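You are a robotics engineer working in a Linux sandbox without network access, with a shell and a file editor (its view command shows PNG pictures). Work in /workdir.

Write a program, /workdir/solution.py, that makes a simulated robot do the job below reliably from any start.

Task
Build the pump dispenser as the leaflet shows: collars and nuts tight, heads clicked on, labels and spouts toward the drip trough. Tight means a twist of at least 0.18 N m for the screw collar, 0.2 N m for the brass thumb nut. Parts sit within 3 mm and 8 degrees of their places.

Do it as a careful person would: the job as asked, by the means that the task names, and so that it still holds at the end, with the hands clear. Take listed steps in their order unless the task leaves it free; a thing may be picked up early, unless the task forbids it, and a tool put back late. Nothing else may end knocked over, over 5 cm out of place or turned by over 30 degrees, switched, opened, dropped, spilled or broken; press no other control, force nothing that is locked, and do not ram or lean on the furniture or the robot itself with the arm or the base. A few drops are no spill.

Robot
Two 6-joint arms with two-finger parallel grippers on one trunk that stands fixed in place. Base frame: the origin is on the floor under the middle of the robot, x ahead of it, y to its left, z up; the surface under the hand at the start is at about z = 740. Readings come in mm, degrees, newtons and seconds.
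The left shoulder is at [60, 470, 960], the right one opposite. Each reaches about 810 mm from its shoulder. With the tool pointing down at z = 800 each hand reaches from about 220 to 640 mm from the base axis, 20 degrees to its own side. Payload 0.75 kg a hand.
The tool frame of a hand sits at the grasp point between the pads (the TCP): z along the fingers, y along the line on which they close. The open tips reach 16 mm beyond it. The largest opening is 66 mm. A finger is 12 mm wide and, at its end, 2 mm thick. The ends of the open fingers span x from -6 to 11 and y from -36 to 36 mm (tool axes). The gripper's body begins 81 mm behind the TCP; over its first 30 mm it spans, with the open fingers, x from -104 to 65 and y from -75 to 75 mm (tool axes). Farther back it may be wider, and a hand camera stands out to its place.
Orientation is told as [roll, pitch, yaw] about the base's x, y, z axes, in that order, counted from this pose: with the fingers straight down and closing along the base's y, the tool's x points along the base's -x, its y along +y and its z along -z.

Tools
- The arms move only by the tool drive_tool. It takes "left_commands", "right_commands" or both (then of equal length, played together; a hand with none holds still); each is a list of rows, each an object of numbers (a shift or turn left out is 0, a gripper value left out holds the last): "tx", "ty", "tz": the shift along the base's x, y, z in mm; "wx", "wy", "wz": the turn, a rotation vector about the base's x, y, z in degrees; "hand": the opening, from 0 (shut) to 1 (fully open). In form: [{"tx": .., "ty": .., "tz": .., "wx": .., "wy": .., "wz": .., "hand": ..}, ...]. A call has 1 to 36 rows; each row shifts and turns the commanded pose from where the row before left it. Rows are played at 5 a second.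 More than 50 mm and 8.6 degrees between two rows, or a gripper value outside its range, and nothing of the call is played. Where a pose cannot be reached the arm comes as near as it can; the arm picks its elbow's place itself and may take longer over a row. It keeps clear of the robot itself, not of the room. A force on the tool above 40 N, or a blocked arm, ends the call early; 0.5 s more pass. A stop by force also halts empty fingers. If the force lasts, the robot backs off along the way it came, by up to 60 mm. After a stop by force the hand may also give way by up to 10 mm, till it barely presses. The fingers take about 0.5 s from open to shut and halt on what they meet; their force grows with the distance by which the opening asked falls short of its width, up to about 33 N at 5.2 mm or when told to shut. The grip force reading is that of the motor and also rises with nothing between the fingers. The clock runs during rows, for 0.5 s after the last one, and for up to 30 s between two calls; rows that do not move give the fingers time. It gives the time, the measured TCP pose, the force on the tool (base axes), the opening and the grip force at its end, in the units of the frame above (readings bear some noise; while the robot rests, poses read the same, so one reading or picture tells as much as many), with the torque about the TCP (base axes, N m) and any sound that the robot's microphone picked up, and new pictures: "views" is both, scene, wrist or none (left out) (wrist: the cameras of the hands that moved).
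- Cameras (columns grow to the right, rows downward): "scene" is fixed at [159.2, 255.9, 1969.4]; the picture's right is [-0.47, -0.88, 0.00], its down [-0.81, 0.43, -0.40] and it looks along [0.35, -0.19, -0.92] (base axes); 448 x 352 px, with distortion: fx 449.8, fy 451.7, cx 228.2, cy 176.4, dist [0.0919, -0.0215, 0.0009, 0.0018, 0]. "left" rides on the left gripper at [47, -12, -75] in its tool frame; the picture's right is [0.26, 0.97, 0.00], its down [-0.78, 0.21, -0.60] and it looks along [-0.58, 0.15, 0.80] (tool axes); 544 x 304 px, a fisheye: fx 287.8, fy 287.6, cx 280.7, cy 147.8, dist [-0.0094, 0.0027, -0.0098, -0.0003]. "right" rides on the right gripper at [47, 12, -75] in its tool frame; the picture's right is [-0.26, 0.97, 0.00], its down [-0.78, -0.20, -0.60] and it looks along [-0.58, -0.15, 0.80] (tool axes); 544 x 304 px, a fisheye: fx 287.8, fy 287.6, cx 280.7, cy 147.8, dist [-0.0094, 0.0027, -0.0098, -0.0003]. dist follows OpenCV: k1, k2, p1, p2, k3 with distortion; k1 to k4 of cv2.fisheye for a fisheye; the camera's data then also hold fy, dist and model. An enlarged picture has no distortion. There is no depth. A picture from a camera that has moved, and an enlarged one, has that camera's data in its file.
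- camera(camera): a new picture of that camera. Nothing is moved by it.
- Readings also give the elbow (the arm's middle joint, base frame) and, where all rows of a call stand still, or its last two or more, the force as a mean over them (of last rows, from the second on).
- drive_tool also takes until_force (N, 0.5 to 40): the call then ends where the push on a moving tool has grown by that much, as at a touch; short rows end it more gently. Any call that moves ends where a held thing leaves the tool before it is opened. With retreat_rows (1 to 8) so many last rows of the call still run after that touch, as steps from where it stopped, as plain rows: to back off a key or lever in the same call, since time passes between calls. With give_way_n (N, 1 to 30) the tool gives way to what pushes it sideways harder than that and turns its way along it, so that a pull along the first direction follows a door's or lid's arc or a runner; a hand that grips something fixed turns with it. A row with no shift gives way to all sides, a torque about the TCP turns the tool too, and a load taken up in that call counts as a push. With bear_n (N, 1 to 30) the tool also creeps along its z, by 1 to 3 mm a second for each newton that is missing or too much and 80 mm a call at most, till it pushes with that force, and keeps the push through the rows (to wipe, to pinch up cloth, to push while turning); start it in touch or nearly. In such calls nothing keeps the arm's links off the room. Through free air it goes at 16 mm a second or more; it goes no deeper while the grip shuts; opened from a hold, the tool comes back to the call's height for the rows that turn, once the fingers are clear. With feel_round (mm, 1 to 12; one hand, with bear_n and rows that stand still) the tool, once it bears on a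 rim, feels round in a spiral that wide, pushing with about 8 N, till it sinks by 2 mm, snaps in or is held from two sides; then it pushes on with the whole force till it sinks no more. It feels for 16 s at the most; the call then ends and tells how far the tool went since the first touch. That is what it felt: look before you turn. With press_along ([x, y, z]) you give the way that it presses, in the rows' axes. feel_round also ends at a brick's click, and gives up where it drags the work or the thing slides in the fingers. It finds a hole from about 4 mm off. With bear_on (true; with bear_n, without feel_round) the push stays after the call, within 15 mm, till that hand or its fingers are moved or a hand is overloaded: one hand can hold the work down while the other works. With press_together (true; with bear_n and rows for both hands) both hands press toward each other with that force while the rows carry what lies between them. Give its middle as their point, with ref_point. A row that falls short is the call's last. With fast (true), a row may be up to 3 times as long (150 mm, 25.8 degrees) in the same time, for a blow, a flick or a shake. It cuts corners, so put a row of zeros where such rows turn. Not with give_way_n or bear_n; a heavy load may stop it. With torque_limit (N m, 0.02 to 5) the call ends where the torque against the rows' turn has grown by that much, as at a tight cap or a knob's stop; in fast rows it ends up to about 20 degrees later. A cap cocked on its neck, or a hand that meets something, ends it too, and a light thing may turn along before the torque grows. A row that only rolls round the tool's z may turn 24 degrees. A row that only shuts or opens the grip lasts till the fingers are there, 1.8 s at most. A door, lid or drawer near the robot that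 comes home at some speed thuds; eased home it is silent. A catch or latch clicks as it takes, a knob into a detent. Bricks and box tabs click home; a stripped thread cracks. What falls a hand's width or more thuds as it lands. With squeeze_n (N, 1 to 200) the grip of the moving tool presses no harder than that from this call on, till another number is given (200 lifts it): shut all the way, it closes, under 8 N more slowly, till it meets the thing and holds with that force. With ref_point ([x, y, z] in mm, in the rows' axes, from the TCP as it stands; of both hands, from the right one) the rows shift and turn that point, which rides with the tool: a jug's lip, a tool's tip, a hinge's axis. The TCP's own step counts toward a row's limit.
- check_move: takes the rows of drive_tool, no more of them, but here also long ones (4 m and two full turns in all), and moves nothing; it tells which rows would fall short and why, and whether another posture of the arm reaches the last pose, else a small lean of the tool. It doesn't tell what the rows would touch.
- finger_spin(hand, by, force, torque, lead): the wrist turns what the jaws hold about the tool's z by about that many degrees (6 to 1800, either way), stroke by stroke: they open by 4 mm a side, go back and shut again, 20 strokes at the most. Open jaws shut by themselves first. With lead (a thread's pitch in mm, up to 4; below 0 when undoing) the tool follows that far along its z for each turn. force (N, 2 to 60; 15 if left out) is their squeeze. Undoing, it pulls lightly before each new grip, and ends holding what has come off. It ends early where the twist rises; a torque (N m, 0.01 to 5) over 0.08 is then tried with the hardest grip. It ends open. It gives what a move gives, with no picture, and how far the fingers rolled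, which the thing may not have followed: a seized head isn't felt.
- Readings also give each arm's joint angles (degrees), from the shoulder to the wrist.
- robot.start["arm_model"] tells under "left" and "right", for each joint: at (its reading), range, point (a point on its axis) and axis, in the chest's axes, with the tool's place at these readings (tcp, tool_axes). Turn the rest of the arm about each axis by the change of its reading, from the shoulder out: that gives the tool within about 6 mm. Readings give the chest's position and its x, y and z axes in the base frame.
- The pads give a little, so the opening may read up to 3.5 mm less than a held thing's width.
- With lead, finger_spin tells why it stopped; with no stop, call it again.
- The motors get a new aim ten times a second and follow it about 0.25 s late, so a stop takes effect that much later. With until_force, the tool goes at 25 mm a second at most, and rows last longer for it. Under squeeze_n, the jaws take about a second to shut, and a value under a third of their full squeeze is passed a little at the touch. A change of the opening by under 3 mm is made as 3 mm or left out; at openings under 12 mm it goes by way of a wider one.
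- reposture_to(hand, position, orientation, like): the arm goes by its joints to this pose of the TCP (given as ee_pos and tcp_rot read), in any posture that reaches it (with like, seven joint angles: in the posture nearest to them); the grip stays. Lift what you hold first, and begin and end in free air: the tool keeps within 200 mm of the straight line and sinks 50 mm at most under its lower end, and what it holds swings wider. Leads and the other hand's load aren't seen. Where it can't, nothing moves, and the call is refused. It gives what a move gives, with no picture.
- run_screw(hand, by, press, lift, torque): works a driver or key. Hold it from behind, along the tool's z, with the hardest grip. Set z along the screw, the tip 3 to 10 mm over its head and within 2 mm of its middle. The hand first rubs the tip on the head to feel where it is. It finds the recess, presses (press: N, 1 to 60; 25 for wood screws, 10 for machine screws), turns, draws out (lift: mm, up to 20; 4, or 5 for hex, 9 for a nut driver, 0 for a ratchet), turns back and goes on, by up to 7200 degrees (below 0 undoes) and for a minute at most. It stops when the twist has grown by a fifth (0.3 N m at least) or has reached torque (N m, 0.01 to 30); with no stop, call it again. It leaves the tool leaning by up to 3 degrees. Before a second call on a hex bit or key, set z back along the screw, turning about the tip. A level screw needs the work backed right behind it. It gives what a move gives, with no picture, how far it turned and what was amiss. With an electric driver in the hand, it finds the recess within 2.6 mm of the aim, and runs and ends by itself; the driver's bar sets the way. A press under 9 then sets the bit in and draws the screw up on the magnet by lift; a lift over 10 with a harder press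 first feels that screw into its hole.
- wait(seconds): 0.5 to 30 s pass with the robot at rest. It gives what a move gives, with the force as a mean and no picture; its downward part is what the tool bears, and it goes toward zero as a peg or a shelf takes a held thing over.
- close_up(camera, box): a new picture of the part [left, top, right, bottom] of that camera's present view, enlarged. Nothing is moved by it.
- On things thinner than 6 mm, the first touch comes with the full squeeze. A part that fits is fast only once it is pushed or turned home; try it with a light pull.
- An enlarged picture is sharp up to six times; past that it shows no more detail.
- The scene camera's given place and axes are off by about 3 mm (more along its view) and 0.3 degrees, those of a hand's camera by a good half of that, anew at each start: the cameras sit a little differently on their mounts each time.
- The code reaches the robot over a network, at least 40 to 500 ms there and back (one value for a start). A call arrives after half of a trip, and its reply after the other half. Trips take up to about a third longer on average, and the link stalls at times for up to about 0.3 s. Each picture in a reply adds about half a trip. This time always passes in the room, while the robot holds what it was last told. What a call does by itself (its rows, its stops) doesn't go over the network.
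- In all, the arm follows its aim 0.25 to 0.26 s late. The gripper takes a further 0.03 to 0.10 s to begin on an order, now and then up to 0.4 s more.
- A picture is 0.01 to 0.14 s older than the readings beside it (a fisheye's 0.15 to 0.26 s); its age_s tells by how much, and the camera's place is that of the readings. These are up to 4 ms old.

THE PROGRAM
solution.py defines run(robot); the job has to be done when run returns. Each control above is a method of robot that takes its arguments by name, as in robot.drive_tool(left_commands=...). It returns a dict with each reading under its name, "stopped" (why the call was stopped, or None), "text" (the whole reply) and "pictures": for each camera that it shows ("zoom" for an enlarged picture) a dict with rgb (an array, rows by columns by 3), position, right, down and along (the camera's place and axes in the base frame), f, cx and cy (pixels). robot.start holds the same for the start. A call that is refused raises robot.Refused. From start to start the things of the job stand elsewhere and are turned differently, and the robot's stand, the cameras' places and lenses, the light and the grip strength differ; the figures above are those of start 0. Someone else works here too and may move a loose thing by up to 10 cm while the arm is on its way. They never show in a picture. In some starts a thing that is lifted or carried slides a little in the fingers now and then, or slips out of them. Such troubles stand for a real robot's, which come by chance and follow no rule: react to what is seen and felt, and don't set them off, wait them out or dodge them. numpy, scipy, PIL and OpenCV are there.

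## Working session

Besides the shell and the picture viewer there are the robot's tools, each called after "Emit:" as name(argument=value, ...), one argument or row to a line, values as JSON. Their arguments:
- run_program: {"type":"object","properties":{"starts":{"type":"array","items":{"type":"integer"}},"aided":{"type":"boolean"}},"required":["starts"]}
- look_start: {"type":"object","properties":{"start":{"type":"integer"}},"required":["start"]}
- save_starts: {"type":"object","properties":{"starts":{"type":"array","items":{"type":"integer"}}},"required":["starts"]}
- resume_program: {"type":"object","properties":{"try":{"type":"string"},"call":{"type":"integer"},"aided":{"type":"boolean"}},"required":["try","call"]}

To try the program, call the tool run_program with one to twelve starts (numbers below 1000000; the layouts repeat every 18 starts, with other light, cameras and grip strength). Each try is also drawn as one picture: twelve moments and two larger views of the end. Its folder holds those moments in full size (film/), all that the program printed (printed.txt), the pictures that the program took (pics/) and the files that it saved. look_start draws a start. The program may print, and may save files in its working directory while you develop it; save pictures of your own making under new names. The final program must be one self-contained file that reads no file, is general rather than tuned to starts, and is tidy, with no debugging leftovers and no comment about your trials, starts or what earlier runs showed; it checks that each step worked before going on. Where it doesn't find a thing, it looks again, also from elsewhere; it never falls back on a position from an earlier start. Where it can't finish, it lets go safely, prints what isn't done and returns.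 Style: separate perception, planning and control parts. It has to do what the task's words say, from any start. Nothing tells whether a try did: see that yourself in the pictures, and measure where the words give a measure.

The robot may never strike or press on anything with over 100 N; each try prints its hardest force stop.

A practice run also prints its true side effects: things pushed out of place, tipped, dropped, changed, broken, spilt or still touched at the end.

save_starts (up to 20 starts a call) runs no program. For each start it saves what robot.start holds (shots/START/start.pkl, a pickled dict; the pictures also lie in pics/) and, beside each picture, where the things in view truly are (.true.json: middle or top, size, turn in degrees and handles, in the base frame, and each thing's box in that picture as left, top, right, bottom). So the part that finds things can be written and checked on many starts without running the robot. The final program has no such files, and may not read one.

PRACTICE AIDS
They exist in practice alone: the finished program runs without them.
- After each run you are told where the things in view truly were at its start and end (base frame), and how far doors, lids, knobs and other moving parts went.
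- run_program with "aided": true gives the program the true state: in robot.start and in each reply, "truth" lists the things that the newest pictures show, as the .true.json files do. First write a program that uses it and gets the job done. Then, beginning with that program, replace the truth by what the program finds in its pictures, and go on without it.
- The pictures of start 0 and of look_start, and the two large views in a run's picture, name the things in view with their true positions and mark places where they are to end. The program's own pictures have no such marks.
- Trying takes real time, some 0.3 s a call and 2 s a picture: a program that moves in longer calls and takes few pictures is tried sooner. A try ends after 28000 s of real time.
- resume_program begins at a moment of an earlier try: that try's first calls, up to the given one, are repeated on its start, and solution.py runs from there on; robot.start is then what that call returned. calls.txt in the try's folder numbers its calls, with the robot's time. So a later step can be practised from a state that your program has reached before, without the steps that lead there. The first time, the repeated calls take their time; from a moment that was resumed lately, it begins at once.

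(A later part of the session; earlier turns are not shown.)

View /workdir/view/a.png

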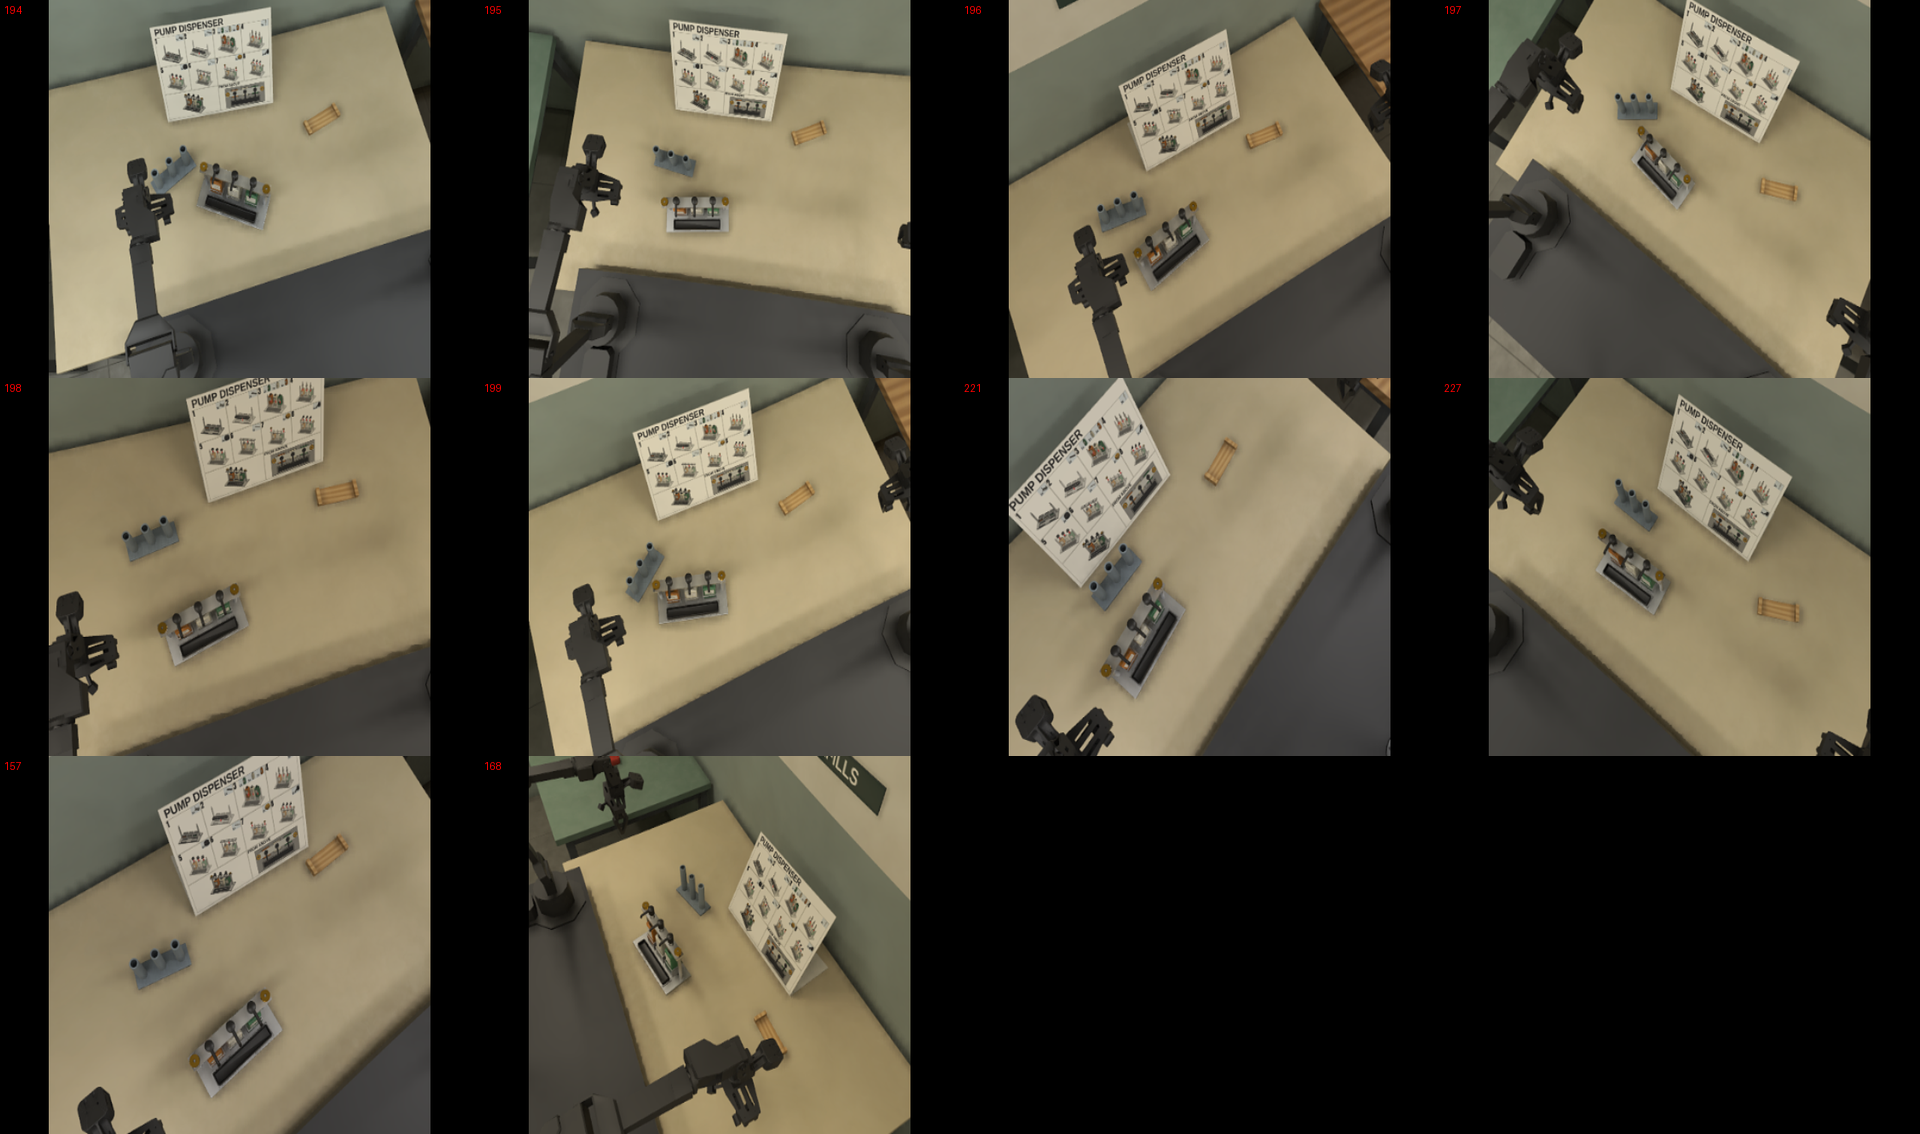

